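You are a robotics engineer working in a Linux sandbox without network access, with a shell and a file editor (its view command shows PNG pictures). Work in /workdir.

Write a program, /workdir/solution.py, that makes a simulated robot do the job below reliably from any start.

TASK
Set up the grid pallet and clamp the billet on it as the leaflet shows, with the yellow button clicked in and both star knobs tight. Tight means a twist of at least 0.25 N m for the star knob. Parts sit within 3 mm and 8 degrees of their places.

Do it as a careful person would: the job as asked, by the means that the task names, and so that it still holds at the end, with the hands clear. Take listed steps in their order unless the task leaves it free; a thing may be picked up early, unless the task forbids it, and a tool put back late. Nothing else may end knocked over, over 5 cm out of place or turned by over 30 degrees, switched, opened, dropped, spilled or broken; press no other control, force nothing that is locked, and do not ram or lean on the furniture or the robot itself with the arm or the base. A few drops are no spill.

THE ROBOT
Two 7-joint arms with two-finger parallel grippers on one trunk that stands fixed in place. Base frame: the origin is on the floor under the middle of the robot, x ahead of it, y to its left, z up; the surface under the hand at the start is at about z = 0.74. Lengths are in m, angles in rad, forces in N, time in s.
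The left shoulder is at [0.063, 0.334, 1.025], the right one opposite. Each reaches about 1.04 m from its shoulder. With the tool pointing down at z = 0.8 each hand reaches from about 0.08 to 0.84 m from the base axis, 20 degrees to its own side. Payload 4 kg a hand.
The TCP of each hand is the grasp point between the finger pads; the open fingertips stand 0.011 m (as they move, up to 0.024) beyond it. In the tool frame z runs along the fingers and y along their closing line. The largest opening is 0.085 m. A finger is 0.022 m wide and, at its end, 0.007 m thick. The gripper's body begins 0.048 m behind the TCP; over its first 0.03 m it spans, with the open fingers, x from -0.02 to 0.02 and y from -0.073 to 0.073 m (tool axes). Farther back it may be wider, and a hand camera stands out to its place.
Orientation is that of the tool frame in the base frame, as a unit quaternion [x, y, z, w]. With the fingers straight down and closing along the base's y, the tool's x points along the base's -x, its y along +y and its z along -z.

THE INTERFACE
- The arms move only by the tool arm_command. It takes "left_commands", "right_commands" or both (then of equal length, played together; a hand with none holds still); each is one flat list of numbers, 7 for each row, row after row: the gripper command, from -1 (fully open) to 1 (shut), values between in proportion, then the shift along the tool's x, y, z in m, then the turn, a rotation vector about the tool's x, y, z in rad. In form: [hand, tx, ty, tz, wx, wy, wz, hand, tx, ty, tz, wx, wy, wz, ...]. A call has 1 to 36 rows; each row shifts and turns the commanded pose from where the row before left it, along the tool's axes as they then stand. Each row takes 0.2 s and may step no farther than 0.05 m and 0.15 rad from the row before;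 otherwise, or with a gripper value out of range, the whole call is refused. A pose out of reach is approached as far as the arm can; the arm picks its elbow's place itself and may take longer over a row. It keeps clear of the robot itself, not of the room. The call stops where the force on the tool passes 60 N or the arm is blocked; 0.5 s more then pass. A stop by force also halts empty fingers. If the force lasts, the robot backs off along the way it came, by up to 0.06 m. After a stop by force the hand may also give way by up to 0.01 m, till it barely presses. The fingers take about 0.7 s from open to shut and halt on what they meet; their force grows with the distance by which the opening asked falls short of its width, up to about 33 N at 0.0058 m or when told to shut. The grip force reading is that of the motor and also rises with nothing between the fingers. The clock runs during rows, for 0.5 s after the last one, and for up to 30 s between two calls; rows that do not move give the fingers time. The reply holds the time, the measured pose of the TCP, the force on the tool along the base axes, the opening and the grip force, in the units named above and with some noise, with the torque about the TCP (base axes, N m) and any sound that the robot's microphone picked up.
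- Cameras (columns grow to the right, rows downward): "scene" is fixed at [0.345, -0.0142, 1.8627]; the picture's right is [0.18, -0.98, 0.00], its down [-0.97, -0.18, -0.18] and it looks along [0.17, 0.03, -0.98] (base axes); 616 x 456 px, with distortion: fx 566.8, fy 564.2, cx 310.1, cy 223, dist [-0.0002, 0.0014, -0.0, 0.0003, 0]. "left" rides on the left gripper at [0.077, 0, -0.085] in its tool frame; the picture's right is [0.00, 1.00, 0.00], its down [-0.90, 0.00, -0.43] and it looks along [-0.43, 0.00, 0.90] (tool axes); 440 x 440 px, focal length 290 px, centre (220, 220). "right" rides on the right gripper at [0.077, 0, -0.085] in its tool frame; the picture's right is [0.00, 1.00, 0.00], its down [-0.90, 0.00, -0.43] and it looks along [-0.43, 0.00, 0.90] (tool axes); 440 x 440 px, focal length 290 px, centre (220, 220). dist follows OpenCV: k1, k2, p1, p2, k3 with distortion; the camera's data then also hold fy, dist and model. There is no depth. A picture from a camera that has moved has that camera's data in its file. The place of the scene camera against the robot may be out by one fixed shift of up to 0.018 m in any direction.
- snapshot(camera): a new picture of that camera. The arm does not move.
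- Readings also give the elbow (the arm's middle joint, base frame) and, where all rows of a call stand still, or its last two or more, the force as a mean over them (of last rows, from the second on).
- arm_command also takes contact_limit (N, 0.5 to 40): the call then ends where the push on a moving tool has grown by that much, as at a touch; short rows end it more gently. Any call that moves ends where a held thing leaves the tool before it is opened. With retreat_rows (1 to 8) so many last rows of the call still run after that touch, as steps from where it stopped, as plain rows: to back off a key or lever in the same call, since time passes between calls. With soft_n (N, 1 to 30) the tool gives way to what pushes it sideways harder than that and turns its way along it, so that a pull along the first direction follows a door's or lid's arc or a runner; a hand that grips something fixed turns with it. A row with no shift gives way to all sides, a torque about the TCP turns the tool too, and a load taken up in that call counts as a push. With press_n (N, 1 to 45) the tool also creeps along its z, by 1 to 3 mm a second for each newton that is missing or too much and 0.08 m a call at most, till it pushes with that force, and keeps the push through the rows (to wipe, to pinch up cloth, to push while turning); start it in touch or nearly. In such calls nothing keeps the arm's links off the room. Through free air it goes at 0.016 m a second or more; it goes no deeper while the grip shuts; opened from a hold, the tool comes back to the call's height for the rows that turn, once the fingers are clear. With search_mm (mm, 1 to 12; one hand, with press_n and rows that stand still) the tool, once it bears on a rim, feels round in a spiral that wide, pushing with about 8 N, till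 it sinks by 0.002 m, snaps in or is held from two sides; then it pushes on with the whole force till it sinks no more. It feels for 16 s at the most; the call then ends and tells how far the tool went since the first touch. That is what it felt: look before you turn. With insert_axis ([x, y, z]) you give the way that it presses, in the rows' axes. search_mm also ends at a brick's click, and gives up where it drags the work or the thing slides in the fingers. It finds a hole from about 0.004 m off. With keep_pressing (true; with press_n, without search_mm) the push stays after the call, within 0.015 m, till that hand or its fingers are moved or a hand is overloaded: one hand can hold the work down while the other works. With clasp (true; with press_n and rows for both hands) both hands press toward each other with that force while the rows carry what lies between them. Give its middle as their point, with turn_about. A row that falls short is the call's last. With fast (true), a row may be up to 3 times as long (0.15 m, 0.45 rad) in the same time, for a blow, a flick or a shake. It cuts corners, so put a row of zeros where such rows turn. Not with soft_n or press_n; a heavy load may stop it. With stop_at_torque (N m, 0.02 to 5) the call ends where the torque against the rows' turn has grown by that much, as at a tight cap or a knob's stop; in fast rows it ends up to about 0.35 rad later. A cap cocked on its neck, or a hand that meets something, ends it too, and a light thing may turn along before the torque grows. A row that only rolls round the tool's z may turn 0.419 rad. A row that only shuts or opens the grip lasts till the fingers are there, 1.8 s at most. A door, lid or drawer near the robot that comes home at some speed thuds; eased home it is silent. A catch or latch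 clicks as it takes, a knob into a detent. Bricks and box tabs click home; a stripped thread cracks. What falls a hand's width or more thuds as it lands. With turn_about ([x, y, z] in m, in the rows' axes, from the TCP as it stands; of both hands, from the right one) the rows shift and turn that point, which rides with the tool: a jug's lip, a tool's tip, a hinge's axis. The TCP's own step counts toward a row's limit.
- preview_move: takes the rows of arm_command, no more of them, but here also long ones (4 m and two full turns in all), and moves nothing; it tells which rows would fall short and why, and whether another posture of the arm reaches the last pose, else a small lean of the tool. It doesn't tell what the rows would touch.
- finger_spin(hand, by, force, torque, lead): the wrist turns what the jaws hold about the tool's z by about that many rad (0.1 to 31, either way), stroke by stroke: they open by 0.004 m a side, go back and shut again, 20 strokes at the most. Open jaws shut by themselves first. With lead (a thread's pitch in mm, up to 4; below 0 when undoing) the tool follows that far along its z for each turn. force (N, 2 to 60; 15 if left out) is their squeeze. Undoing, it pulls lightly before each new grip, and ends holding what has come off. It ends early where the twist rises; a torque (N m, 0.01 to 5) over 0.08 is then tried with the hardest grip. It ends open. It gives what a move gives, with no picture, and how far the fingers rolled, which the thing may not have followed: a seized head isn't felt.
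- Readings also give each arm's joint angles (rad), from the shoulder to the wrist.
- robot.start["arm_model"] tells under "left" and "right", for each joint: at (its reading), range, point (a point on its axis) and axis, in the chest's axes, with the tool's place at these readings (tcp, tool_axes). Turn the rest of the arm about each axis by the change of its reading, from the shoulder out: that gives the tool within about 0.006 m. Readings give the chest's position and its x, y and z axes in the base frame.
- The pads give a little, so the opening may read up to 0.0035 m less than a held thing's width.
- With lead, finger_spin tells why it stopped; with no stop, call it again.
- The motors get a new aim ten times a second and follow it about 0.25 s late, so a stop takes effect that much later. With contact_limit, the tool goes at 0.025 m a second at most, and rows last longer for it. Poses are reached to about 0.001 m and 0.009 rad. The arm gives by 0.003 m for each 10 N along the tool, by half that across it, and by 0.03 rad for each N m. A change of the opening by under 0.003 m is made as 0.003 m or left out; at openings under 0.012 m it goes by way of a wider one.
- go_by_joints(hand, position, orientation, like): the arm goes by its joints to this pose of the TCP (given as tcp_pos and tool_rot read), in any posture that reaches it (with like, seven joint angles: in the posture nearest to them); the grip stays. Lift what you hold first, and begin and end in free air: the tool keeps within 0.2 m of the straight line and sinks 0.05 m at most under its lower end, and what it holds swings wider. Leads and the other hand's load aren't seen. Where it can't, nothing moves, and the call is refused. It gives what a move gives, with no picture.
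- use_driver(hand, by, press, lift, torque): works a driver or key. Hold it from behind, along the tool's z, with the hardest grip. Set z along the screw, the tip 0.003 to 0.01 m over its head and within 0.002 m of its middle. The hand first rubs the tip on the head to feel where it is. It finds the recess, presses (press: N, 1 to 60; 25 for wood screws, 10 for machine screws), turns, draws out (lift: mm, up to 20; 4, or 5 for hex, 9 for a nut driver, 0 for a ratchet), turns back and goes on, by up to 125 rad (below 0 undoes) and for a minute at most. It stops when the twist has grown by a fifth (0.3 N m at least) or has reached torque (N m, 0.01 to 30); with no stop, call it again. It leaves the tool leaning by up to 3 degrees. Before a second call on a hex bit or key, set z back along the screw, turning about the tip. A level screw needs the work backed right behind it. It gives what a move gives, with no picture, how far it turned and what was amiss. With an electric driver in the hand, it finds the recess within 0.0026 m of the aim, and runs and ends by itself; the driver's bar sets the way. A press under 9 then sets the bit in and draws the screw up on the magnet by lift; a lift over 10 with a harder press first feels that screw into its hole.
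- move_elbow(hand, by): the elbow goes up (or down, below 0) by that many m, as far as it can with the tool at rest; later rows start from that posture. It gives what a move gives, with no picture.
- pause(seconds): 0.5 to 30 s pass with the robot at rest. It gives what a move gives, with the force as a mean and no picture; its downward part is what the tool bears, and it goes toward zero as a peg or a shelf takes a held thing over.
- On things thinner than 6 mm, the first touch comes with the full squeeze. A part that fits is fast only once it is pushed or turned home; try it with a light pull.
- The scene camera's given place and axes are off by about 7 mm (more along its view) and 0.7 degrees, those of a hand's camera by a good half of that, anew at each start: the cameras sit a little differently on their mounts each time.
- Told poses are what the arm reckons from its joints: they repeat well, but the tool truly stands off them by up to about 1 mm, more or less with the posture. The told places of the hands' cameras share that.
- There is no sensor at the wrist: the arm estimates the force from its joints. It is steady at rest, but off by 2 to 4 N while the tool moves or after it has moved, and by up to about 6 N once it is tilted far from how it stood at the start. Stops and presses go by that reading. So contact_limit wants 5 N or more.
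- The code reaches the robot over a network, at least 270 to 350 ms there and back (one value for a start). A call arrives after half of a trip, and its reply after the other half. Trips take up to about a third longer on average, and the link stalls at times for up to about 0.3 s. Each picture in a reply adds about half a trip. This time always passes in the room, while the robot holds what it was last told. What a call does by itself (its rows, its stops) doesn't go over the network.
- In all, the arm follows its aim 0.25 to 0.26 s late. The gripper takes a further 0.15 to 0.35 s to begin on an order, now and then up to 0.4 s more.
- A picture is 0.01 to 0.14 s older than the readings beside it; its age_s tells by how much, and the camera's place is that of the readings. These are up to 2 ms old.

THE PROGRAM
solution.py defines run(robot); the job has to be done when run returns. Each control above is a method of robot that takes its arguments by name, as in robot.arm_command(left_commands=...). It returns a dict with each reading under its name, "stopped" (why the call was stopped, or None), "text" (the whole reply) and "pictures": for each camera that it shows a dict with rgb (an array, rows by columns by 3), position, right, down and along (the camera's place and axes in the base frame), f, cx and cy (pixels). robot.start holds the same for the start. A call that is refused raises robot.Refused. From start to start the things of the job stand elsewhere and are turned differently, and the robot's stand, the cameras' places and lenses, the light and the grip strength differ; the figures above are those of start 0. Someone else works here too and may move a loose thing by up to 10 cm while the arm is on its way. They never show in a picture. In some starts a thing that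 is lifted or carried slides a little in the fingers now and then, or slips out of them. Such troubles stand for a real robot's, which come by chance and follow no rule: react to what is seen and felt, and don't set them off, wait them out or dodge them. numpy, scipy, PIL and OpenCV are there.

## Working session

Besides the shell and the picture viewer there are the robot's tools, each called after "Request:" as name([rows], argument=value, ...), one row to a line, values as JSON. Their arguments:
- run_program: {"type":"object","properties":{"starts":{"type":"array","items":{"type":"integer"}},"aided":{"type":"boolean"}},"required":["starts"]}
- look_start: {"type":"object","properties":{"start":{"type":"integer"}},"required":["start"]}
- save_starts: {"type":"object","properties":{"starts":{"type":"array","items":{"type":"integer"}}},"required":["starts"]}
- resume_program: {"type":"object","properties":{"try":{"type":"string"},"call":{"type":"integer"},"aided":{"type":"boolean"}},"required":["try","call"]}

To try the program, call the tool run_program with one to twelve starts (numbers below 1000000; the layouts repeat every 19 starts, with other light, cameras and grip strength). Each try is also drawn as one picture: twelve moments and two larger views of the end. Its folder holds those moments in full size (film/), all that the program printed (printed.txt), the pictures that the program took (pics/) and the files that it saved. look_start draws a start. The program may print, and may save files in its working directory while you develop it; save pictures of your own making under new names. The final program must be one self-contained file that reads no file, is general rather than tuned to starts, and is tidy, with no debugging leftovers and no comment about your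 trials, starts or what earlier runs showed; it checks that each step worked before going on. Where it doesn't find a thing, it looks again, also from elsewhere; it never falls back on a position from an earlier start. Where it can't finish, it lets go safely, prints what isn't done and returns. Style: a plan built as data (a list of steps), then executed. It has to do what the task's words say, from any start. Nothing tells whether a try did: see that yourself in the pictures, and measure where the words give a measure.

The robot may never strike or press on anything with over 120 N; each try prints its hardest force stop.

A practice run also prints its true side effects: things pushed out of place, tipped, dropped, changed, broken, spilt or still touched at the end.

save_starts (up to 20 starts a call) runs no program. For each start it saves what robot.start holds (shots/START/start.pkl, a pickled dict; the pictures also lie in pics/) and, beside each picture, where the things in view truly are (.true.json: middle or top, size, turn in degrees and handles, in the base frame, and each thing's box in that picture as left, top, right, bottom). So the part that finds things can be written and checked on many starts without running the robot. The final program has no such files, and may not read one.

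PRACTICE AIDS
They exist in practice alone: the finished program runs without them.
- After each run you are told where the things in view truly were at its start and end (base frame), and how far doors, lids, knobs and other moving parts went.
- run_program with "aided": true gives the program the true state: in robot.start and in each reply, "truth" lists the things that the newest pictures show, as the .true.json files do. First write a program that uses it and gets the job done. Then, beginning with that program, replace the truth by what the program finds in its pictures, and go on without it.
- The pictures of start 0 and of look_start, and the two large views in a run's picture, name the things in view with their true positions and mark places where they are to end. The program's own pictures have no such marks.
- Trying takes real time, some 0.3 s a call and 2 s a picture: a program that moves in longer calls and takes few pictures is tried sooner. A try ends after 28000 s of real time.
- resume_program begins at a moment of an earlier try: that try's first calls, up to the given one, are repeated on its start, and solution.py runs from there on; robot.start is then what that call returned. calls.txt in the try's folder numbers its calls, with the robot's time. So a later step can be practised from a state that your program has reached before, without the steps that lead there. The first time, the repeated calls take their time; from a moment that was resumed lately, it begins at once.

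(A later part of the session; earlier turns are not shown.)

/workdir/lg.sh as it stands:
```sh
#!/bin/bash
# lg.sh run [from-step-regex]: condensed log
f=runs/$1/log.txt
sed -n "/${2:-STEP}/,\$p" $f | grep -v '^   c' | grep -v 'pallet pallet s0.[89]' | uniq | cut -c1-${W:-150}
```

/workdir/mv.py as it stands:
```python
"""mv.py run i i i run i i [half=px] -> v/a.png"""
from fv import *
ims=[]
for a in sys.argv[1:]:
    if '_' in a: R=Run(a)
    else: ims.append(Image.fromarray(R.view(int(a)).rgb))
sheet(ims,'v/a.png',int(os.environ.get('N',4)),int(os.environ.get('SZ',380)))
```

Request:
run_program(starts=[205,206,210,212], aided=true)

```text
start 205: the program ran to its end; ended at 1478 s after 544 calls; force stops 0; side effects: none; picture: runs/033_start205/film.png
truly, at the start (base frame, m): grid pallet middle [0.648, -0.155, 0.788], turned -84.0 degrees; rest pad middle [0.506, 0.027, 0.751], turned -120.0 degrees; rest pad middle [0.684, 0.079, 0.763], turned 22.0 degrees; rest pad middle [0.671, 0.285, 0.751], turned -98.0 degrees; rest pad middle [0.548, 0.009, 0.751], turned -106.0 degrees; stop pin middle [0.401, -0.172, 0.76], turned 60.0 degrees; stop pin middle [0.459, -0.207, 0.76], turned -4.0 degrees; stop pin middle [0.774, -0.274, 0.76], turned -131.0 degrees; heel post middle [0.438, 0.272, 0.764], turned 157.0 degrees; heel post middle [0.67, 0.234, 0.764], turned 62.0 degrees; aluminium billet middle [0.47, -0.083, 0.752], turned 93.0 degrees; side jaw middle [0.736, -0.545, 0.755], turned -139.0 degrees; strap clamp middle [0.447, 0.082, 0.747], turned 62.0 degrees; thick washer middle [0.771, 0.089, 0.744], turned -77.0 degrees; strap clamp middle [0.479, 0.201, 0.747], turned 32.0 degrees; thick washer middle [0.823, 0.13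, 0.744], turned -128.0 degrees
truly, at the end (base frame, m): grid pallet middle [0.648, -0.155, 0.788], turned -84.0 degrees; stop pin middle [0.676, -0.122, 0.775], turned 8.0 degrees; stop pin middle [0.613, -0.099, 0.775], turned -4.0 degrees; stop pin middle [0.683, -0.182, 0.775], turned -66.0 degrees; aluminium billet middle [0.642, -0.156, 0.789], turned -84.0 degrees; side jaw middle [0.597, -0.16, 0.773], turned -84.0 degrees; strap clamp middle [0.657, -0.219, 0.808], turned -84.0 degrees; thick washer middle [0.644, -0.095, 0.819], turned -93.0 degrees; strap clamp middle [0.644, -0.09, 0.808], turned 96.0 degrees; thick washer middle [0.657, -0.214, 0.819], turned -162.0 degrees; star knob middle [0.643, -0.095, 0.835], turned -176.0 degrees; star knob middle [0.656, -0.214, 0.835], turned -80.0 degrees; data button middle [0.719, -0.238, 0.767], turned -84.0 degrees; jaw holder middle [0.48, -0.43, 0.751], turned -90.0 degrees; pin holder middle [0.67, -0.4, 0.751], turned -90.0 degrees
mount the strap clamp on B3: the strap clamp slipped out of the fingers
mount the star knob on B3: the star knob slipped out of the fingers

start 206: the program ran to its end; ended at 1934 s after 687 calls; force stops 0; side effects: none; picture: runs/033_start206/film.png
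truly, at the start (base frame, m): grid pallet middle [0.545, -0.135, 0.788], turned -92.0 degrees; rest pad middle [0.414, 0.078, 0.751], turned -98.0 degrees; rest pad middle [0.63, 0.013, 0.751], turned 54.0 degrees; rest pad middle [0.671, 0.137, 0.751], turned -128.0 degrees; rest pad middle [0.502, 0.113, 0.751], turned -13.0 degrees; stop pin middle [0.398, -0.33, 0.76], turned -84.0 degrees; stop pin middle [0.538, -0.498, 0.76], turned 112.0 degrees; stop pin middle [0.69, -0.417, 0.76], turned 77.0 degrees; heel post middle [0.387, 0.243, 0.764], turned -43.0 degrees; heel post middle [0.426, 0.203, 0.764], turned 139.0 degrees; aluminium billet middle [0.386, -0.037, 0.752], turned -68.0 degrees; side jaw middle [0.299, -0.548, 0.755], turned 171.0 degrees; strap clamp middle [0.452, 0.107, 0.747], turned -71.0 degrees; thick washer middle [0.347, 0.191, 0.744], turned 63.0 degrees; strap clamp middle [0.34, 0.078, 0.747], turned 9.0 degrees; thick washer middle [0.393, 0.132, 0.744], turned 3.0 degrees
truly, at the end (base frame, m): grid pallet middle [0.545, -0.136, 0.788], turned -92.0 degrees; stop pin middle [0.576, -0.166, 0.775], turned 41.0 degrees; stop pin middle [0.577, -0.107, 0.775], turned 123.0 degrees; stop pin middle [0.518, -0.075, 0.775], turned 99.0 degrees; heel post middle [0.543, -0.225, 0.777], turned 76.0 degrees; heel post middle [0.549, -0.046, 0.777], turned 127.0 degrees; aluminium billet middle [0.539, -0.136, 0.789], turned -92.0 degrees; side jaw middle [0.492, -0.133, 0.773], turned -92.0 degrees; strap clamp middle [0.549, -0.071, 0.808], turned 88.0 degrees; thick washer middle [0.544, -0.195, 0.819], turned -136.0 degrees; strap clamp middle [0.544, -0.199, 0.808], turned -93.0 degrees; thick washer middle [0.549, -0.075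, 0.819], turned 21.0 degrees; star knob middle [0.544, -0.196, 0.835], turned 103.0 degrees; star knob middle [0.548, -0.076, 0.835], turned -71.0 degrees; data button middle [0.603, -0.228, 0.767], turned -113.0 degrees; jaw holder middle [0.351, -0.452, 0.751], turned -81.0 degrees
mount the stop pin on B2: the stop pin slipped out of the fingers
mount the stop pin on C4: the stop pin slipped out of the fingers
mount the side jaw on C1 and E1: the side jaw slipped out of the fingers
mount the strap clamp on B3: the strap clamp slipped out of the fingers
mount the washer on F3: the washer slipped out of the fingers
mount the star knob on F3: the star knob slipped out of the fingers

start 210: the program crashed; ended at 1543 s after 697 calls; force stops 0; side effects: none; picture: runs/033_start210/film.png
truly, at the start (base frame, m): grid pallet middle [0.501, -0.069, 0.788], turned -90.0 degrees; rest pad middle [0.443, 0.26, 0.751], turned -37.0 degrees; rest pad middle [0.653, 0.031, 0.751], turned -68.0 degrees; rest pad middle [0.316, 0.142, 0.76], turned -56.0 degrees; rest pad middle [0.649, -0.075, 0.751], turned 167.0 degrees; stop pin middle [0.413, -0.247, 0.76], turned -63.0 degrees; stop pin middle [0.522, -0.26, 0.76], turned -161.0 degrees; stop pin middle [0.671, -0.383, 0.76], turned 1.0 degrees; heel post middle [0.356, 0.145, 0.764], turned -54.0 degrees; heel post middle [0.411, 0.175, 0.764], turned -59.0 degrees; aluminium billet middle [0.339, 0.032, 0.752], turned -99.0 degrees; side jaw middle [0.454, -0.407, 0.755], turned 92.0 degrees; strap clamp middle [0.65, 0.322, 0.747], turned -42.0 degrees; thick washer middle [0.309, 0.146, 0.744], turned -161.0 degrees; strap clamp middle [0.458, 0.107, 0.747], turned 179.0 degrees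; thick washer middle [0.364, 0.204, 0.744], turned 46.0 degrees
truly, at the end (base frame, m): grid pallet middle [0.501, -0.069, 0.788], turned -90.0 degrees; stop pin middle [0.532, -0.039, 0.775], turned 7.0 degrees; stop pin middle [0.532, -0.098, 0.775], turned -46.0 degrees; stop pin middle [0.472, -0.008, 0.775], turned 16.0 degrees; heel post middle [0.502, 0.022, 0.778], turned -68.0 degrees; aluminium billet middle [0.495, -0.069, 0.789], turned -90.0 degrees; side jaw middle [0.449, -0.069, 0.773], turned -90.0 degrees; strap clamp middle [0.503, -0.134, 0.808], turned -90.0 degrees; thick washer middle [0.501, -0.009, 0.82], turned -58.0 degrees; strap clamp middle [0.501, -0.004, 0.808], turned 90.0 degrees; thick washer middle [0.472, 0.019, 0.769], turned -19.0 degrees; star knob middle [0.502, -0.519, 0.751], turned 5.0 degrees; data button middle [0.562, -0.159, 0.767], turned 57.0 degrees; pin holder middle [0.57, 0.19, 0.751], turned -90.0 degrees; leaflet middle [0.825, -0.045, 0.873], turned -83.0 degrees; pin holder middle [0.57, -0.35, 0.751], turned -90.0 degrees
mount the rest pad on E2: the rest pad lies otherwise than it seemed
mount the stop pin on C4: the stop pin slipped out of the fingers
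mount the heel post on G3: it stayed in the fingers
mount the heel post on G3: the heel post lies otherwise than it seemed
mount the billet on the pads: the billet slipped out of the fingers
mount the side jaw on C1 and E1: the side jaw slipped out of the fingers
mount the strap clamp on B3: the strap clamp slipped out of the fingers
mount the strap clamp on F3: the strap clamp isn't where it was
mount the washer on B3: the washer slipped out of the fingers
mount the washer on F3: the washer isn't where it was
Traceback (most recent call last):
  File "solution.py", line 2015, in run
    job.work()
    ~~~~~~~~^^
  File "solution.py", line 1997, in work
    self.find_lost()
    ~~~~~~~~~~~~~~^^
  File "solution.py", line 1985, in find_lost
    self.search_for(kind, point)
    ~~~~~~~~~~~~~~~^^^^^^^^^^^^^
  File "solution.py", line 1590, in search_for
    return lacking(kind, self.things) and any(attempt(kind, *details) for attempt, *details in rounds)
                                          ~~~^^^^^^^^^^^^^^^^^^^^^^^^^^^^^^^^^^^^^^^^^^^^^^^^^^^^^^^^^
  File "solution.py", line 1590, in <genexpr>
    return lacking(kind, self.things) and any(attempt(kind, *details) for attempt, *details in rounds)
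                                              ~~~~~~~^^^^^^^^^^^^^^^^
  File "solution.py", line 1579, in comb_through
    self.things += [thing] * (thing.support > COMBED)
                   ~~~~~~~~^~~~~~~~~~~~~~~~~~~~~~~~~~
TypeError: can't multiply sequence by non-int of type 'numpy.bool'

start 212: the program ran to its end; ended at 2182 s after 808 calls; force stops 0; side effects: none; picture: runs/033_start212/film.png
truly, at the start (base frame, m): grid pallet middle [0.5, -0.064, 0.788], turned 151.0 degrees; rest pad middle [0.76, 0.148, 0.754], turned 64.0 degrees; rest pad middle [0.336, 0.371, 0.751], turned 63.0 degrees; rest pad middle [0.251, 0.306, 0.751], turned 55.0 degrees; rest pad middle [0.346, 0.324, 0.751], turned -164.0 degrees; stop pin middle [0.626, -0.403, 0.76], turned -38.0 degrees; stop pin middle [0.511, -0.234, 0.76], turned 75.0 degrees; stop pin middle [0.355, -0.292, 0.76], turned 19.0 degrees; heel post middle [0.357, 0.221, 0.764], turned -94.0 degrees; heel post middle [0.381, 0.137, 0.764], turned -112.0 degrees; aluminium billet middle [0.29, -0.035, 0.752], turned 116.0 degrees; side jaw middle [0.362, -0.527, 0.755], turned -164.0 degrees; strap clamp middle [0.754, 0.212, 0.747], turned -5.0 degrees; thick washer middle [0.605, 0.172, 0.744], turned -73.0 degrees; strap clamp middle [0.595, 0.338, 0.747], turned 65.0 degrees; thick washer middle [0.378, 0.382, 0.744], turned 172.0 degrees
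truly, at the end (base frame, m): grid pallet middle [0.5, -0.064, 0.788], turned 151.0 degrees; stop pin middle [0.511, -0.107, 0.775], turned 42.0 degrees; stop pin middle [0.566, -0.069, 0.775], turned 179.0 degrees; stop pin middle [0.459, -0.077, 0.775], turned -152.0 degrees; heel post middle [0.421, -0.022, 0.778], turned 73.0 degrees; heel post middle [0.578, -0.109, 0.778], turned -176.0 degrees; aluminium billet middle [0.503, -0.059, 0.789], turned 151.0 degrees; side jaw middle [0.525, -0.019, 0.773], turned 151.0 degrees; strap clamp middle [0.749, 0.157, 0.75], turned -38.0 degrees; thick washer middle [0.605, 0.172, 0.744], turned -73.0 degrees; strap clamp middle [0.555, -0.096, 0.808], turned -29.0 degrees; thick washer middle [0.378, 0.382, 0.744], turned 172.0 degrees; star knob middle [0.289, -0.271, 0.751], turned 136.0 degrees; star knob middle [0.311, -0.198, 0.751], turned -37.0 degrees; data button middle [0.391, -0.074, 0.767], turned -112.0 degrees; jaw holder middle [0.37, -0.413, 0.751], turned -65.0 degrees
mount the rest pad on C2: the rest pad isn't where it was
mount the rest pad on C2: the rest pad lies otherwise than it seemed
mount the rest pad on C2: the rest pad doesn't go in
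mount the rest pad on E2: the rest pad slipped out of the fingers
mount the billet on the pads: the billet slipped out of the fingers
mount the billet on the pads: the billet slipped out of the fingers
mount the strap clamp on F3: the strap clamp slipped out of the fingers
mount the strap clamp on F3: the strap clamp isn't where it was
mount the strap clamp on F3: the left hand didn't get there: it fell short
mount the strap clamp on F3: the left hand didn't get there: it fell short
mount the strap clamp on F3: the left hand didn't get there: it fell short
mount the strap clamp on F3: the left hand didn't get there: it fell short
mount the strap clamp on F3: the left hand didn't get there: it fell short
mount the strap clamp on F3: the left hand didn't get there: it fell short
mount the strap clamp on F3: the left hand didn't get there: it fell short
mount the strap clamp on F3: the left hand didn't get there: it fell short
mount the strap clamp on F3: the left hand didn't get there: it fell short
mount the strap clamp on F3: the left hand didn't get there: it fell short
not done: mount the strap clamp on F3
not done: inspect the strap clamp on the studs
not done: mount the washer on B3
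not done: mount the washer on F3
not done: inspect the washer on the studs
not done: mount the star knob on B3
not done: mount the star knob on F3
not done: tighten the star knob on B3
not done: tighten the star knob on F3
```

```bash
cd /workdir; cat /tmp/stA.txt /tmp/stB.txt | cut -c1-200; W=190 ./lg.sh 033_start212 'DROP strap' | head -70
```

```text
020_start1 L1 pallet 0.85 leaflet 0.89 lack [] new ['washer[0.308 0.145 0.744] s0.62'] 32s
020_start4 L4 pallet 0.92 leaflet 0.92 lack [] new [] 41s
021_start11 L11 pallet 0.87 leaflet 0.90 lack [] new [] 34s
021_start3 L3 pallet 0.84 leaflet 0.77 lack ['rest pad:1'] new [] 41s
022_start10 L10 pallet 0.86 leaflet 0.92 lack [] new [] 89s
022_start4 L4 pallet 0.93 leaflet 0.91 lack [] new [] 41s
023_start0 L0 pallet 0.83 leaflet 0.82 lack ['button:1'] new [] 32s
023_start13 L13 pallet 0.91 leaflet 0.90 lack [] new [] 60s
023_start16 L16 pallet 0.83 leaflet 0.88 lack [] new [] 28s
023_start18 L18 pallet 0.84 leaflet 0.91 lack [] new [] 39s
024_start24 L5 pallet 0.85 leaflet 0.91 lack [] new [] 55s
024_start26 L7 pallet 0.90 leaflet 0.93 lack [] new [] 32s
024_start30 L11 pallet 0.81 leaflet 0.88 lack ['rest pad:1'] new [] 31s
024_start39 L1 pallet 0.91 leaflet 0.90 lack ['washer:1'] new [] 29s
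025_start28 L9 pallet 0.90 leaflet 0.91 lack [] new [] 21s
025_start32 L13 pallet 0.90 leaflet 0.92 lack [] new [] 56s
025_start43 L5 pallet 0.86 leaflet 0.90 lack [] new [] 38s
025_start79 L3 pallet 0.81 leaflet 0.62 lack [] new [] 26s
020_start3 L3 pallet 0.83 leaflet 0.78 lack ['rest pad:1'] new [] 27s
020_start5 L5 pallet 0.87 leaflet 0.88 lack [] new [] 62s
021_start15 L15 pallet 0.89 leaflet 0.94 lack [] new ['rest pad[0.685 0.078 0.763] s0.56'] 24s
021_start6 L6 pallet 0.86 leaflet 0.92 lack [] new [] 45s
022_start15 L15 pallet 0.89 leaflet 0.94 lack [] new [] 92s
022_start9 L9 pallet 0.91 leaflet 0.92 lack [] new [] 29s
023_start12 L12 pallet 0.87 leaflet 0.85 lack [] new [] 27s
023_start14 L14 pallet 0.91 leaflet 0.94 lack [] new [] 33s
023_start17 L17 pallet 0.85 leaflet 0.89 lack [] new [] 33s
023_start2 L2 pallet 0.81 leaflet 0.86 lack [] new [] 86s
024_start25 L6 pallet 0.83 leaflet 0.89 lack [] new [] 62s
024_start27 L8 pallet 0.82 leaflet 0.81 lack [] new [] 36s
024_start34 L15 pallet 0.90 leaflet 0.93 lack [] new [] 27s
024_start41 L3 pallet 0.88 leaflet 0.86 lack ['rest pad:1'] new [] 30s
025_start29 L10 pallet 0.90 leaflet 0.90 lack [] new [] 29s
025_start42 L4 pallet 0.87 leaflet 0.89 lack [] new [] 53s
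025_start60 L3 pallet 0.90 leaflet 0.92 lack [] new ['small rack[ 0.37  -0.414  0.751] s0.92', 'billet[ 0.289 -0.035  0.751] s0.81'] 25s
025_start98 L3 pallet 0.83 leaflet 0.85 lack ['rest pad:1'] new ['leaflet[ 0.752 -0.054  0.882] s0.85'] 32s
```

```bash
cd /workdir; n=$(grep -n "strap clamp slipped" runs/033_start212/log.txt | head -1 | cut -d: -f1); sed -n "$((n-4)),\$p" runs/033_start212/log.txt | grep -v 'pallet pallet s0.[89]' | cut -c1-230 | awk 'NR<16 || (NR>28 && NR<100)'
```

```text
   c620 t1424 l n1  err [-0.2  0.1 -0.4] [-7  3 -2] F [-2. -3. -2.] w84.5 q [ 0.1  1.2 -0.   0.6 -0.2  1.3 -1.5] 
   c621 t1426 l n3 {'contact_limit': 7} err [-0.1 -0.6  0. ] [-7  3 -2] F [-3.  1. -3.] w84.5 q [ 0.1  1.3 -0.   0.6 -0.2  1.3 -1.5] 
   c622 t1428 l n1  err [-0.3 -0.2 -0.1] [-7  3 -2] F [-3. -0. -3.] w76.0 q [ 0.1  1.3 -0.   0.6 -0.2  1.3 -1.5] 
   c623 t1433 l n20 {'contact_limit': 12} err [-0.2 -0.7 -3.4] [-5  1 -2] F [-2.  0. -3.] w60.5 q [ 0.1  1.2  0.   0.5 -0.2  1.5 -1.6] heard: thud | row 20 (left hand): the held thing left the tool
MISHAP the strap clamp slipped out of the fingers
   c624 t1434 l n1 {'contact_limit': 12} err [-0.2  0.1  0.4] [-1 -1  0] F [-0.  2. -3.] w0.0 q [ 0.1  1.2  0.   0.5 -0.2  1.5 -1.6] 
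   c625 t1435 l n1 {'contact_limit': 20} err [-0.1  0.  -0.2] [0 0 0] F [-0.  2. -4.] w0.0 q [ 0.1  1.2  0.   0.5 -0.2  1.5 -1.6] 
   c travel 15 1.326 0.000
   c626 t1439 l n9  err [-0.1  0.2  0.1] [ 2 -2  0] F [-2. -2. -0.] w85.3 q [ 0.3  1.1  0.1  0.3  0.1  1.7 -1.4] 
   c travel 29 1.494 0.000
   c628 t1444 l n16  err [ 0.2  0.7 -0.2] [-4 -2 -2] F [-2. -0. -4.] w85.3 q [ 0.   0.7 -0.3  1.3  0.3  0.8 -0.2] 
   c travel 19 1.175 0.000
   c630 t1447 l n11  err [ 0.3 -0.5  0.5] [ 1 -5  0] F [-2.  2. -2.] w85.3 q [-0.   1.1 -0.6  0.4  0.4  1.5  1.1] 
search strap clamp lacking 0 [161, 162, 163]
   strap clamp [0.743 0.172 0.75 ] tilt 0 yaw 159 s0.63
   c641 t1515 l n12  err [ 0.1 -0.5  0.1] [0 0 2] F [-3.  0. -3.] w15.5 q [-0.2  1.1 -0.2  0.7 -0.6  1.3  1.5] 
   c642 t1516 l n1  err [-0.2 -0.2  0.1] [0 0 2] F [-3.  1. -3.] w0.0 q [-0.2  1.1 -0.2  0.7 -0.6  1.3  1.5] 
   c643 t1524 l n36 {'contact_limit': 7} err [-0.5  0.7 -1.5] [0 0 2] F [-1.  1. -0.] w0.0 q [-0.2  1.2 -0.3  0.8 -0.6  1.   1.7] 
   c644 t1526 l n4 {'contact_limit': 7} err [-0.3  1.   0. ] [0 0 2] F [-2. -0. -3.] w0.0 q [-0.2  1.3 -0.3  0.8 -0.6  1.   1.7] 
   c645 t1529 l n9 {'contact_limit': 6} err [3.2 2.4 0.1] [-1  2  0] F [-0.  1. -2.] w0.0 q [-0.2  1.2 -0.3  1.  -0.6  0.9  1.8] row 9 (left hand): touch
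   c646 t1537 l n36 {'contact_limit': 20} err [ 0.8 -0.2 -1.3] [ 1 -1  2] F [-3. -0. -4.] w0.0 q [-0.2  1.  -0.3  0.9 -0.6  1.2  1.6] 
   c travel 35 1.776 0.001
   c647 t1542 l n19  err [ 0.   0.1 -0.9] [ 0 -1  0] F [-1. -1. -0.] w85.3 q [ 0.7  1.   1.   0.7 -0.4  1.5 -1.1] 
   c elbow [ 0.468  0.937  0.15   0.658  0.267  1.442 -1.316]
   c travel 19 0.954 0.003
   c650 t1548 l n11  err [-0.3  0.3  0.1] [ 1 -1 -1] F [-0.  0. -3.] w85.3 q [ 0.1  0.7 -0.3  1.3  0.3  0.8 -0.2] 
   c travel 19 0.950 0.000
   c652 t1552 l n11  err [ 0.1 -0.  -0. ] [ 1 -3  1] F [-2.  1. -4.] w85.3 q [-0.2  1.1 -0.8  0.8  0.3  1.3  1.1] 
search strap clamp lacking 0 [167, 168, 169]
   strap clamp [0.734 0.166 0.749] tilt 0 yaw 152 s0.59
NO WAY 5s
   c elbow [-0.093  0.984 -0.36   0.768 -0.087  1.299  1.292]
   c travel 53 2.670 0.037
   c655 t1591 l n28  err [ 0.6 -0.7  0.3] [ 0 -4  1] F [-1.  1. -1.] w85.3 q [ 0.2  1.1  0.4  0.8 -0.6  1.3 -1.6] 
   c travel 51 2.625 0.019
   c657 t1598 l n27  err [-0.2 -0.7  0.5] [-1 -2  0] F [-1.  1. -0.] w85.3 q [-0.3  0.9 -0.5  1.6 -0.1  0.3  0.8] 
   c elbow [-0.141  0.819 -0.265  1.592 -0.627  0.365  1.309]
   c travel 15 0.761 0.000
   c660 t1603 l n9  err [-0.4  0.1 -0.4] [ 2  2 -1] F [-1. -1. -2.] w85.3 q [-0.   1.1 -0.2  0.7 -0.2  1.3  1.6] 
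 fit#146 sight strap clamp s0.53 d [-0.   0.   0.2] r [-0.8  0.4 -0.9]
NO WAY 4s
   c travel 31 1.550 0.000
   c662 t1623 l n17  err [-0.7  0.8 -1.1] [-4 -1 -5] F [-0. -1. -2.] w85.3 q [-0.2  0.2  0.4  1.6 -0.1  1.2  0.3] 
   c elbow [-0.209  0.234 -0.476  1.637  0.141  1.204 -0.312]
   c travel 41 2.050 0.000
   c664 t1629 r n22  err [ 0.8 -0.1 -0.2] [ 3  4 -2] F [-0.  0.  0.] w16.0 q [ 1.1  1.2 -0.4  0.7 -0.3  1.   1.4] 
   c665 t1630 r n1  err [ 1.  -0.3  0.1] [ 3  4 -2] F [-0.  0.  0.] w16.0 q [ 1.1  1.2 -0.4  0.7 -0.3  1.   1.4] 
   c666 t1631 r n1  err [ 0.9 -0.3 -0.1] [ 3  4 -2] F [-0.  0.  0.] w16.0 q [ 1.1  1.2 -0.4  0.7 -0.3  1.   1.4] 
   c667 t1632 r n1  err [-0.1  0.1  0. ] [ 3  4 -2] F [ 1. -1.  1.] w16.0 q [ 1.1  1.2 -0.4  0.8 -0.3  1.   1.4] 
   c668 t1634 r n1  err [0.1 0.1 0. ] [ 3  4 -2] F [ 1. -1.  1.] w0.0 q [ 1.1  1.2 -0.4  0.8 -0.3  1.   1.4] 
   c669 t1637 r n13 {'contact_limit': 7} err [-1.  -0.1 -0.5] [2 2 0] F [-0. -1.  0.] w0.0 q [ 1.1  1.3 -0.5  0.8 -0.3  0.9  1.5] 
   c670 t1640 r n9 {'contact_limit': 6} err [-1.   0.5  1.2] [ 3  2 -2] F [-1. -0.  3.] w0.0 q [ 1.   1.4 -0.4  0.5 -0.3  1.   1.4] 
   c671 t1644 r n16 {'contact_limit': 20} err [ 0.5 -0.3  0.1] [4 4 0] F [ 0. -1.  1.] w0.0 q [ 1.1  1.3 -0.4  0.7 -0.3  1.   1.4] 
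   c travel 43 2.165 0.023
   c672 t1650 r n23  err [-1.5  0.3 -0.7] [ 0  0 -5] F [ 0. -1.  2.] w0.0 q [-0.2  0.2 -0.5  1.6  0.1  1.2 -0.3] 
   c travel 27 1.355 0.000
   c673 t1654 l n15  err [-0.8 -0.4  0.2] [3 1 2] F [-0.  0. -2.] w85.3 q [ 0.6  0.9  0.5  0.7 -0.   1.4 -1.2] 
   c elbow [ 0.553  0.922  0.363  0.71   0.093  1.41  -1.255]
   c travel 19 0.950 0.000
   c676 t1659 l n11  err [ 1.  -0.   0.7] [-5 -1 -2] F [-1. -1. -1.] w85.3 q [ 0.2  0.7 -0.1  1.3  0.1  0.7 -0.1] 
   c travel 19 0.950 0.000
   c678 t1663 l n11  err [0.4 0.6 0.6] [ 1  0 -1] F [-1. -0. -2.] w85.3 q [-0.2  1.  -0.6  0.8  0.1  1.3  1.2] 
search strap clamp lacking 0 [173, 174, 175]
   strap clamp [0.756 0.164 0.747] tilt 0 yaw 152 s0.65
NO WAY 3s
   c elbow [-0.082  0.956 -0.33   0.819 -0.119  1.276  1.307]
   c travel 53 2.696 0.000
   c681 t1678 l n28  err [-0.2 -0.3 -0.5] [1 1 4] F [-2.  0. -3.] w85.3 q [ 0.2  1.1  0.4  0.6 -0.6  1.5 -1.6] 
   c travel 45 2.410 0.000
   c683 t1684 l n24  err [ 0.1 -0.6  0.2] [-5 -4 -2] F [-0.  2. -3.] w85.3 q [-0.3  0.8 -0.5  1.5 -0.1  0.4  0.8] 
   c elbow [-0.105  0.761 -0.199  1.504 -0.572  0.497  1.204]
   c travel 11 0.550 0.000
   c686 t1689 l n7  err [ 0.4 -0.2  0.3] [-1  0  3] F [-1.  1. -2.] w85.3 q [-0.   1.  -0.2  0.8 -0.3  1.3  1.4] 
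 fit#147 sight strap clamp s0.57 d [-0.2 -0.2  3.6] r [-0.7  0.2 -0.6]
NO WAY 3s
   c travel 9 0.726 0.070
   c688 t1701 l n11  err [ 0.   0.5 -0. ] [ 1  2 -5] F [-2.  2. -3.] w15.5 q [-0.3  1.1 -0.4  1.1 -0.6  0.7  1.6] 
   c689 t1702 l n1  err [-0.4 -0.3 -0.6] [ 1  2 -5] F [-2.  0. -3.] w15.5 q [-0.3  1.1 -0.4  1.1 -0.6  0.7  1.6] 
   c690 t1703 l n1  err [-0.7  0.1  0.4] [ 1  2 -5] F [-2.  2. -3.] w15.5 q [-0.3  1.1 -0.4  1.1 -0.6  0.7  1.6] 
   c691 t1704 l n1  err [ 0.2 -0.2 -0.3] [ 1  2 -5] F [ 0.  2. -3.] w15.5 q [-0.3  1.1 -0.4  1.1 -0.5  0.7  1.6] 
   c692 t1706 l n1  err [ 0.1  0.  -0.1] [ 1  2 -5] F [ 0.  2. -3.] w0.0 q [-0.3  1.1 -0.4  1.1 -0.5  0.7  1.6] 
   c693 t1710 l n17 {'contact_limit': 7} err [0.8 0.3 0.4] [ 1  2 -5] F [-3.  0. -2.] w0.0 q [-0.2  1.2 -0.4  1.  -0.5  0.7  1.5] 
   c694 t1713 l n9 {'contact_limit': 6} err [-0.2 -0.  -0.4] [ 0  2 -3] F [-1.  1. -4.] w0.0 q [-0.2  1.1 -0.4  1.2 -0.6  0.6  1.6] 
   c695 t1716 l n14 {'contact_limit': 20} err [0.1 0.1 0.3] [ 1  2 -5] F [-1.  0. -3.] w0.0 q [-0.3  1.  -0.4  1.3 -0.6  0.6  1.6] 
   c travel 27 1.610 0.062
   c696 t1721 l n18  err [-0.3  0.4 -0.6] [0 1 2] F [-1.  1. -2.] w85.3 q [ 0.7  1.   1.   0.8 -0.5  1.3 -0.7] 
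```

```bash
cd /workdir; sed -n 1,44p src/d_reach.py; grep -n -A8 "def shyness" src/*.py; sed -n 20,48p src/e_arm.py
```

```text
# ---------------------------------------------------------------- reach and clearance

SHOULDER = {"left": np.array([0.06, 0.33, 1.025]), "right": np.array([0.06, -0.33, 1.025])}
JOINT_SIGNS = {"left": np.ones(7), "right": np.array([1, 1, -1, 1, -1, 1, -1])}
UPPER_ARM, FOREARM, WRIST_TO_TCP = 0.4208, 0.3143, 0.3095
# For each joint: the lowest angle in use, the easy range, and the highest angle in use.
JOINT_RANGES = np.array([[-1.5, -1.1, 1.0, 1.32], [-0.3, -0.1, 1.6, 2.0], [-1.0, -0.5, 0.5, 1.0],
                         [0.28, 0.75, 2.15, 2.45], [-1.9, -1.1, 1.1, 1.9], [0.25, 0.55, 1.65, 1.95],
                         [-2.8, -2.0, 2.0, 2.8]]).T


def posture(hand, tools):
    """The joint angles for poses of the tool, with the elbow on top; the first counts toward the other arm."""
    wrist = tools[..., :3, 3] - WRIST_TO_TCP * tools[..., :3, 2] - SHOULDER[hand]
    span = norm(wrist, axis=-1)
    swing = np.arctan2(wrist[..., 1], wrist[..., 0])
    bend = np.arccos(((span ** 2 - UPPER_ARM ** 2 - FOREARM ** 2) / (2 * UPPER_ARM * FOREARM)).clip(-1, 1))
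    slope = np.arccos(wrist[..., 2] / span) + np.arctan2(UPPER_ARM * np.sin(bend), FOREARM + UPPER_ARM * np.cos(bend))
    side = np.stack([-np.sin(swing), np.cos(swing), 0 * swing], -1)
    along = np.stack([np.sin(slope) * np.cos(swing), np.sin(slope) * np.sin(swing), np.cos(slope)], -1)
    relative = np.stack([np.cross(side, along), side, along], -2) @ tools[..., :3, :3]
    return np.stack([-np.sign(SHOULDER[hand][1]) * swing, slope - bend, 0 * swing, bend,
                     np.arctan2(relative[..., 1, 2], relative[..., 0, 2]),
                     np.arccos(relative[..., 2, 2].clip(-1, 1)),
                     np.arctan2(-relative[..., 2, 1], relative[..., 2, 0])], -1)


def strain(angles):
    """0 for an easy posture, rising toward the ends of the joints' ranges and infinite beyond."""
    lowest, low, high, highest = JOINT_RANGES
    excess = np.maximum((low - angles) / (low - lowest), (angles - high) / (highest - high)).clip(0)
    return np.where(excess.max(-1) > 1, np.inf, (excess ** 2).sum(-1))


@cache
def hand_points(*openings):
    """Points all over the hand at these openings (mm), in the tool frame."""
    points = []
    for opening in openings:
        for index, corners in enumerate(gripper(opening * MM)):
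            sides = corners[[4, 2, 1]] - corners[0]
            counts = np.ceil(norm(sides, axis=1) / MM / (7 if index < PIECES_IN_VIEW else 11)).astype(int)
src/d_route.py:54:def shyness(tools, shunned):
src/d_route.py-55-    """A cost for the poses of the tool that, but for their height, are much like ones that have failed."""
src/d_route.py-56-    apart = tools[:, None] - np.reshape(shunned, (-1, 4, 4))
src/d_route.py-57-    return 2 * ((norm(apart[..., :3, :3], axis=(2, 3)) < 0.6) & (norm(apart[..., :2, 3], axis=2) < 0.02)).sum(1)
src/d_route.py-58-
src/d_route.py-59-
src/d_route.py-60-class Station:
src/d_route.py-61-    """A pose in which a part is picked up or put down, and what each hand's grips cost there.
src/d_route.py-62-
class DeadEnd(Exception):
    """Something that trying again won't mend."""


def aimed(point, yaw, tilt, distance):
    """The tool's pose that has the point in the middle of its camera's picture."""
    tool = frame(tool_rotation(yaw, tilt), point)
    return shifted(tool, -tool[:3, :3] @ apply(CAMERA, Z * distance))


def paths_between(start, end, shoulder):
    """Ways from one pose to another: the yaw goes round either way, and the hand may straighten or draw in."""
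    a, b = (np.r_[pose[:3, 3], tool_angles(pose[:3, :3])] for pose in (start, end))
    turn, inward = wrap(b[3] - a[3]), unit(shoulder[:2] - (a + b)[:2] / 2)
    for yaw, straighten, draw_in in product((turn, turn - 2 * np.pi * np.sign(turn)), (0, 1), (0, 0.1, 0.2)):
        b[3] = a[3] + yaw
        count = int(max(norm(b[:3] - a[:3]) / 0.02, norm(b[3:] - a[3:]) / 0.07)
                    + 6 * straighten + 60 * draw_in) // 2 * 2 + 2
        share = np.linspace(0, 1, count + 1)[:, None]
        points = a + (b - a) * share
        bulge = np.sin(np.pi * share)
        points[:, 4:] *= 1 - straighten * bulge
        points[:, :2] += draw_in * bulge * inward
        yield np.array([frame(tool_rotation(*point[3:]), point[:3]) for point in points])


class Arm:
    """One arm, with its camera and what it holds."""
```

```bash
cd /workdir; n=$(grep -n "didn't get there" runs/033_start212/log.txt | head -1 | cut -d: -f1); sed -n "$((n-22)),$((n+26))p" runs/033_start212/log.txt | cut -c1-330; grep -n "leaflet" runs/033_start212/log.txt | head -2; python3 mv.py 033_start212 161 162 163 173 174 175
```

```text
   c729 t1878 l n13  err [ 0.7 -0.2 -0.1] [-3 -3  1] F [-0.  0. -3.] w85.3 q [ 0.4  0.5 -0.2  1.7  0.2  0.5 -0.2] 
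   c travel 23 1.150 0.000
   c731 t1882 l n13  err [-0.1 -0.3 -0.4] [ 1 -3  0] F [-3.  1. -1.] w85.3 q [ 0.2  0.8 -0.7  1.2  0.3  1.2  1.2] 
   c elbow [ 0.384  0.747 -0.239  1.164 -0.035  1.213  1.435]
   c travel 47 2.350 0.000
   c734 t1920 l n25  err [-0.8 -0.2 -0.3] [-6 -2  3] F [-1. -2. -2.] w85.3 q [ 0.8  0.8  0.8  1.6 -0.4  1.  -1.1] 
   c elbow [ 0.572  0.681  0.442  1.552 -0.098  0.929 -1.389]
   c travel 21 1.050 0.000
   c737 t1926 l n12  err [-0.1  0.3  0.1] [-1 -5  2] F [-3.  1. -2.] w85.3 q [ 0.1  0.6 -0.1  1.8  0.1  0.6 -0.1] 
   c travel 21 1.050 0.000
   c739 t1930 l n12  err [ 0.1 -0.2  0.1] [ 2 -4  3] F [-3.  1. -2.] w85.3 q [-0.3  0.8 -0.6  1.5  0.3  1.   1.2] 
closer strap clamp [0.572 0.236 0.755] lacking 0 [193, 194, 195]
search strap clamp lacking 0 [190, 191, 192]
   strap clamp [0.747 0.168 0.747] tilt 180 yaw 172 s0.49
HOP c740 strap clamp F3 left stop cost 16.3 from [0.747 0.168 0.747] [ 82. -30.  -0.] to [0.648 0.343 0.752] [-90.  60.   0.] w77
   c elbow [-0.168  0.695 -0.365  1.529  0.042  0.927  1.438]
   c travel 33 1.650 0.000
   c742 t1966 l n18  err [ 0.   0.7 -0. ] [ 2 -2  6] F [-0. -0. -1.] w85.3 q [ 0.7  0.8  0.6  1.  -0.1  1.1 -1. ] 
   c elbow [ 0.463  0.806  0.047  0.988  0.396  1.152 -1.203]
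   c travel 31 12.870 0.001
   c745 t1973 l n17  err [-23.1   3.7  -1.6] [ 34  -8 -22] F [-3.  0. -4.] w85.3 q [-0.   1.2 -0.1  0.  -0.5  1.9 -1.6] left hand out of reach, approached as far as the arm can: row 15 (row 15: joint 4 at its end (1 is at the shoulder); short by 0.024 m and 0.035 rad)
   c746 t1974 l n3  err [-21.7   3.2  -2.5] [ 25 -10 -20] F [-3.  1. -3.] w85.3 q [-0.   1.2 -0.1  0.  -0.5  1.9 -1.6] left hand out of reach, approached as far as the arm can: row 1 (row 1: joint 4 at its end (1 is at the shoulder); short by 0.006 m and 0.0 rad)
MISHAP the left hand didn't get there: it fell short
   c747 t1976 l n1 {'contact_limit': 20} err [0.1 0.3 0.3] [ 3 -3  1] F [-2.  1. -4.] w85.3 q [-0.   1.2 -0.1  0.  -0.5  1.9 -1.6] 
HOP c747 strap clamp F3 left stop cost 18.3 from [0.747 0.168 0.747] [ 82. -30.  -0.] to [0.648 0.343 0.752] [-90.  60.   0.] w77
   c travel 25 2.132 0.000
   c748 t1984 l n14  err [ 0.4  0.3 -0. ] [-2 -1  1] F [-2.  0. -2.] w85.3 q [ 0.5  0.8  0.2  1.   0.3  1.1 -1.1] 
   c travel 31 12.871 0.001
   c750 t1989 l n17  err [-23.2   4.5  -1.3] [ 37  -8 -20] F [-1. -1. -3.] w85.3 q [-0.   1.2  0.   0.  -0.5  1.9 -1.6] left hand out of reach, approached as far as the arm can: row 15 (row 15: joint 4 at its end (1 is at the shoulder); short by 0.024 m and 0.035 rad)
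   c751 t1990 l n3  err [-21.9   3.6  -2. ] [ 28 -10 -20] F [-3.  1. -4.] w85.3 q [-0.   1.2  0.   0.  -0.6  1.9 -1.6] left hand out of reach, approached as far as the arm can: row 1 (row 1: joint 4 at its end (1 is at the shoulder); short by 0.006 m and 0.017 rad)
MISHAP the left hand didn't get there: it fell short
   c752 t1992 l n1 {'contact_limit': 20} err [-0.2 -0.5 -0.1] [ 3 -1 -1] F [-3.  1. -2.] w85.3 q [-0.   1.2  0.   0.  -0.6  1.9 -1.6] 
HOP c752 strap clamp F3 left stop cost 20.3 from [0.747 0.168 0.747] [ 82. -30.  -0.] to [0.648 0.343 0.752] [-90.  60.   0.] w77
   c travel 25 2.131 0.000
   c753 t2000 l n14  err [ 0.3 -0.6 -0.2] [ 3 -1 -1] F [-0. -1. -1.] w85.3 q [ 0.6  0.8  0.3  1.   0.2  1.1 -1.1] 
   c travel 31 12.871 0.001
   c755 t2005 l n17  err [-23.6   4.6  -2.3] [ 36  -8 -26] F [-2.  2. -3.] w85.3 q [ 0.   1.2  0.1  0.1 -0.6  1.9 -1.6] left hand out of reach, approached as far as the arm can: row 15 (row 15: joint 4 at its end (1 is at the shoulder); short by 0.024 m and 0.035 rad)
   c756 t2006 l n3  err [-22.    3.8  -1.3] [ 28 -14 -22] F [-2.  1. -3.] w85.3 q [-0.   1.2  0.1  0.  -0.6  1.9 -1.6] left hand out of reach, approached as far as the arm can: row 1 (row 1: joint 4 at its end (1 is at the shoulder); short by 0.006 m and 0.017 rad)
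MISHAP the left hand didn't get there: it fell short
   c757 t2007 l n1 {'contact_limit': 20} err [-0.2 -0.1 -0.3] [-2  1 -2] F [-2.  1. -3.] w85.3 q [-0.   1.2  0.1  0.  -0.6  1.9 -1.6] 
HOP c757 strap clamp F3 left stop cost 22.3 from [0.747 0.168 0.747] [ 82. -30.  -0.] to [0.648 0.343 0.752] [-90.  60.   0.] w77
   c travel 25 2.127 0.000
   c758 t2018 l n14  err [ 0.3 -1.1 -0.6] [ 0 -2 -3] F [-2. -1. -0.] w85.3 q [ 0.6  0.8  0.4  1.   0.1  1.1 -1.1] 
   c travel 31 12.871 0.001
   c760 t2023 l n17  err [-23.9   4.5  -1.7] [ 39  -8 -24] F [-3. -0. -3.] w85.3 q [ 0.   1.2  0.2  0.  -0.8  2.  -1.6] left hand out of reach, approached as far as the arm can: row 15 (row 15: joint 4 at its end (1 is at the shoulder); short by 0.025 m and 0.052 rad)
   c761 t2024 l n3  err [-22.7   3.8  -1.6] [ 36 -10 -23] F [-1. -0. -4.] w85.3 q [ 0.   1.2  0.2  0.  -0.8  2.  -1.6] left hand out of reach, approached as far as the arm can: row 1 (row 1: joint 4 at its end (1 is at the shoulder); short by 0.006 m and 0.017 rad)
MISHAP the left hand didn't get there: it fell short
   c762 t2025 l n1 {'contact_limit': 20} err [ 0.  -0.1  0. ] [0 0 0] F [-1. -0. -4.] w85.3 q [ 0.   1.2  0.2  0.  -0.8  2.  -1.6] 
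HOP c762 strap clamp F3 left stop cost 22.6 from [0.747 0.168 0.747] [-98.  40.   0.] to [0.6   0.071 0.752] [ 90. -50.   0.] w77
47:   leaflet [ 0.752 -0.054  0.881] tilt 0 yaw -4 s0.77
```

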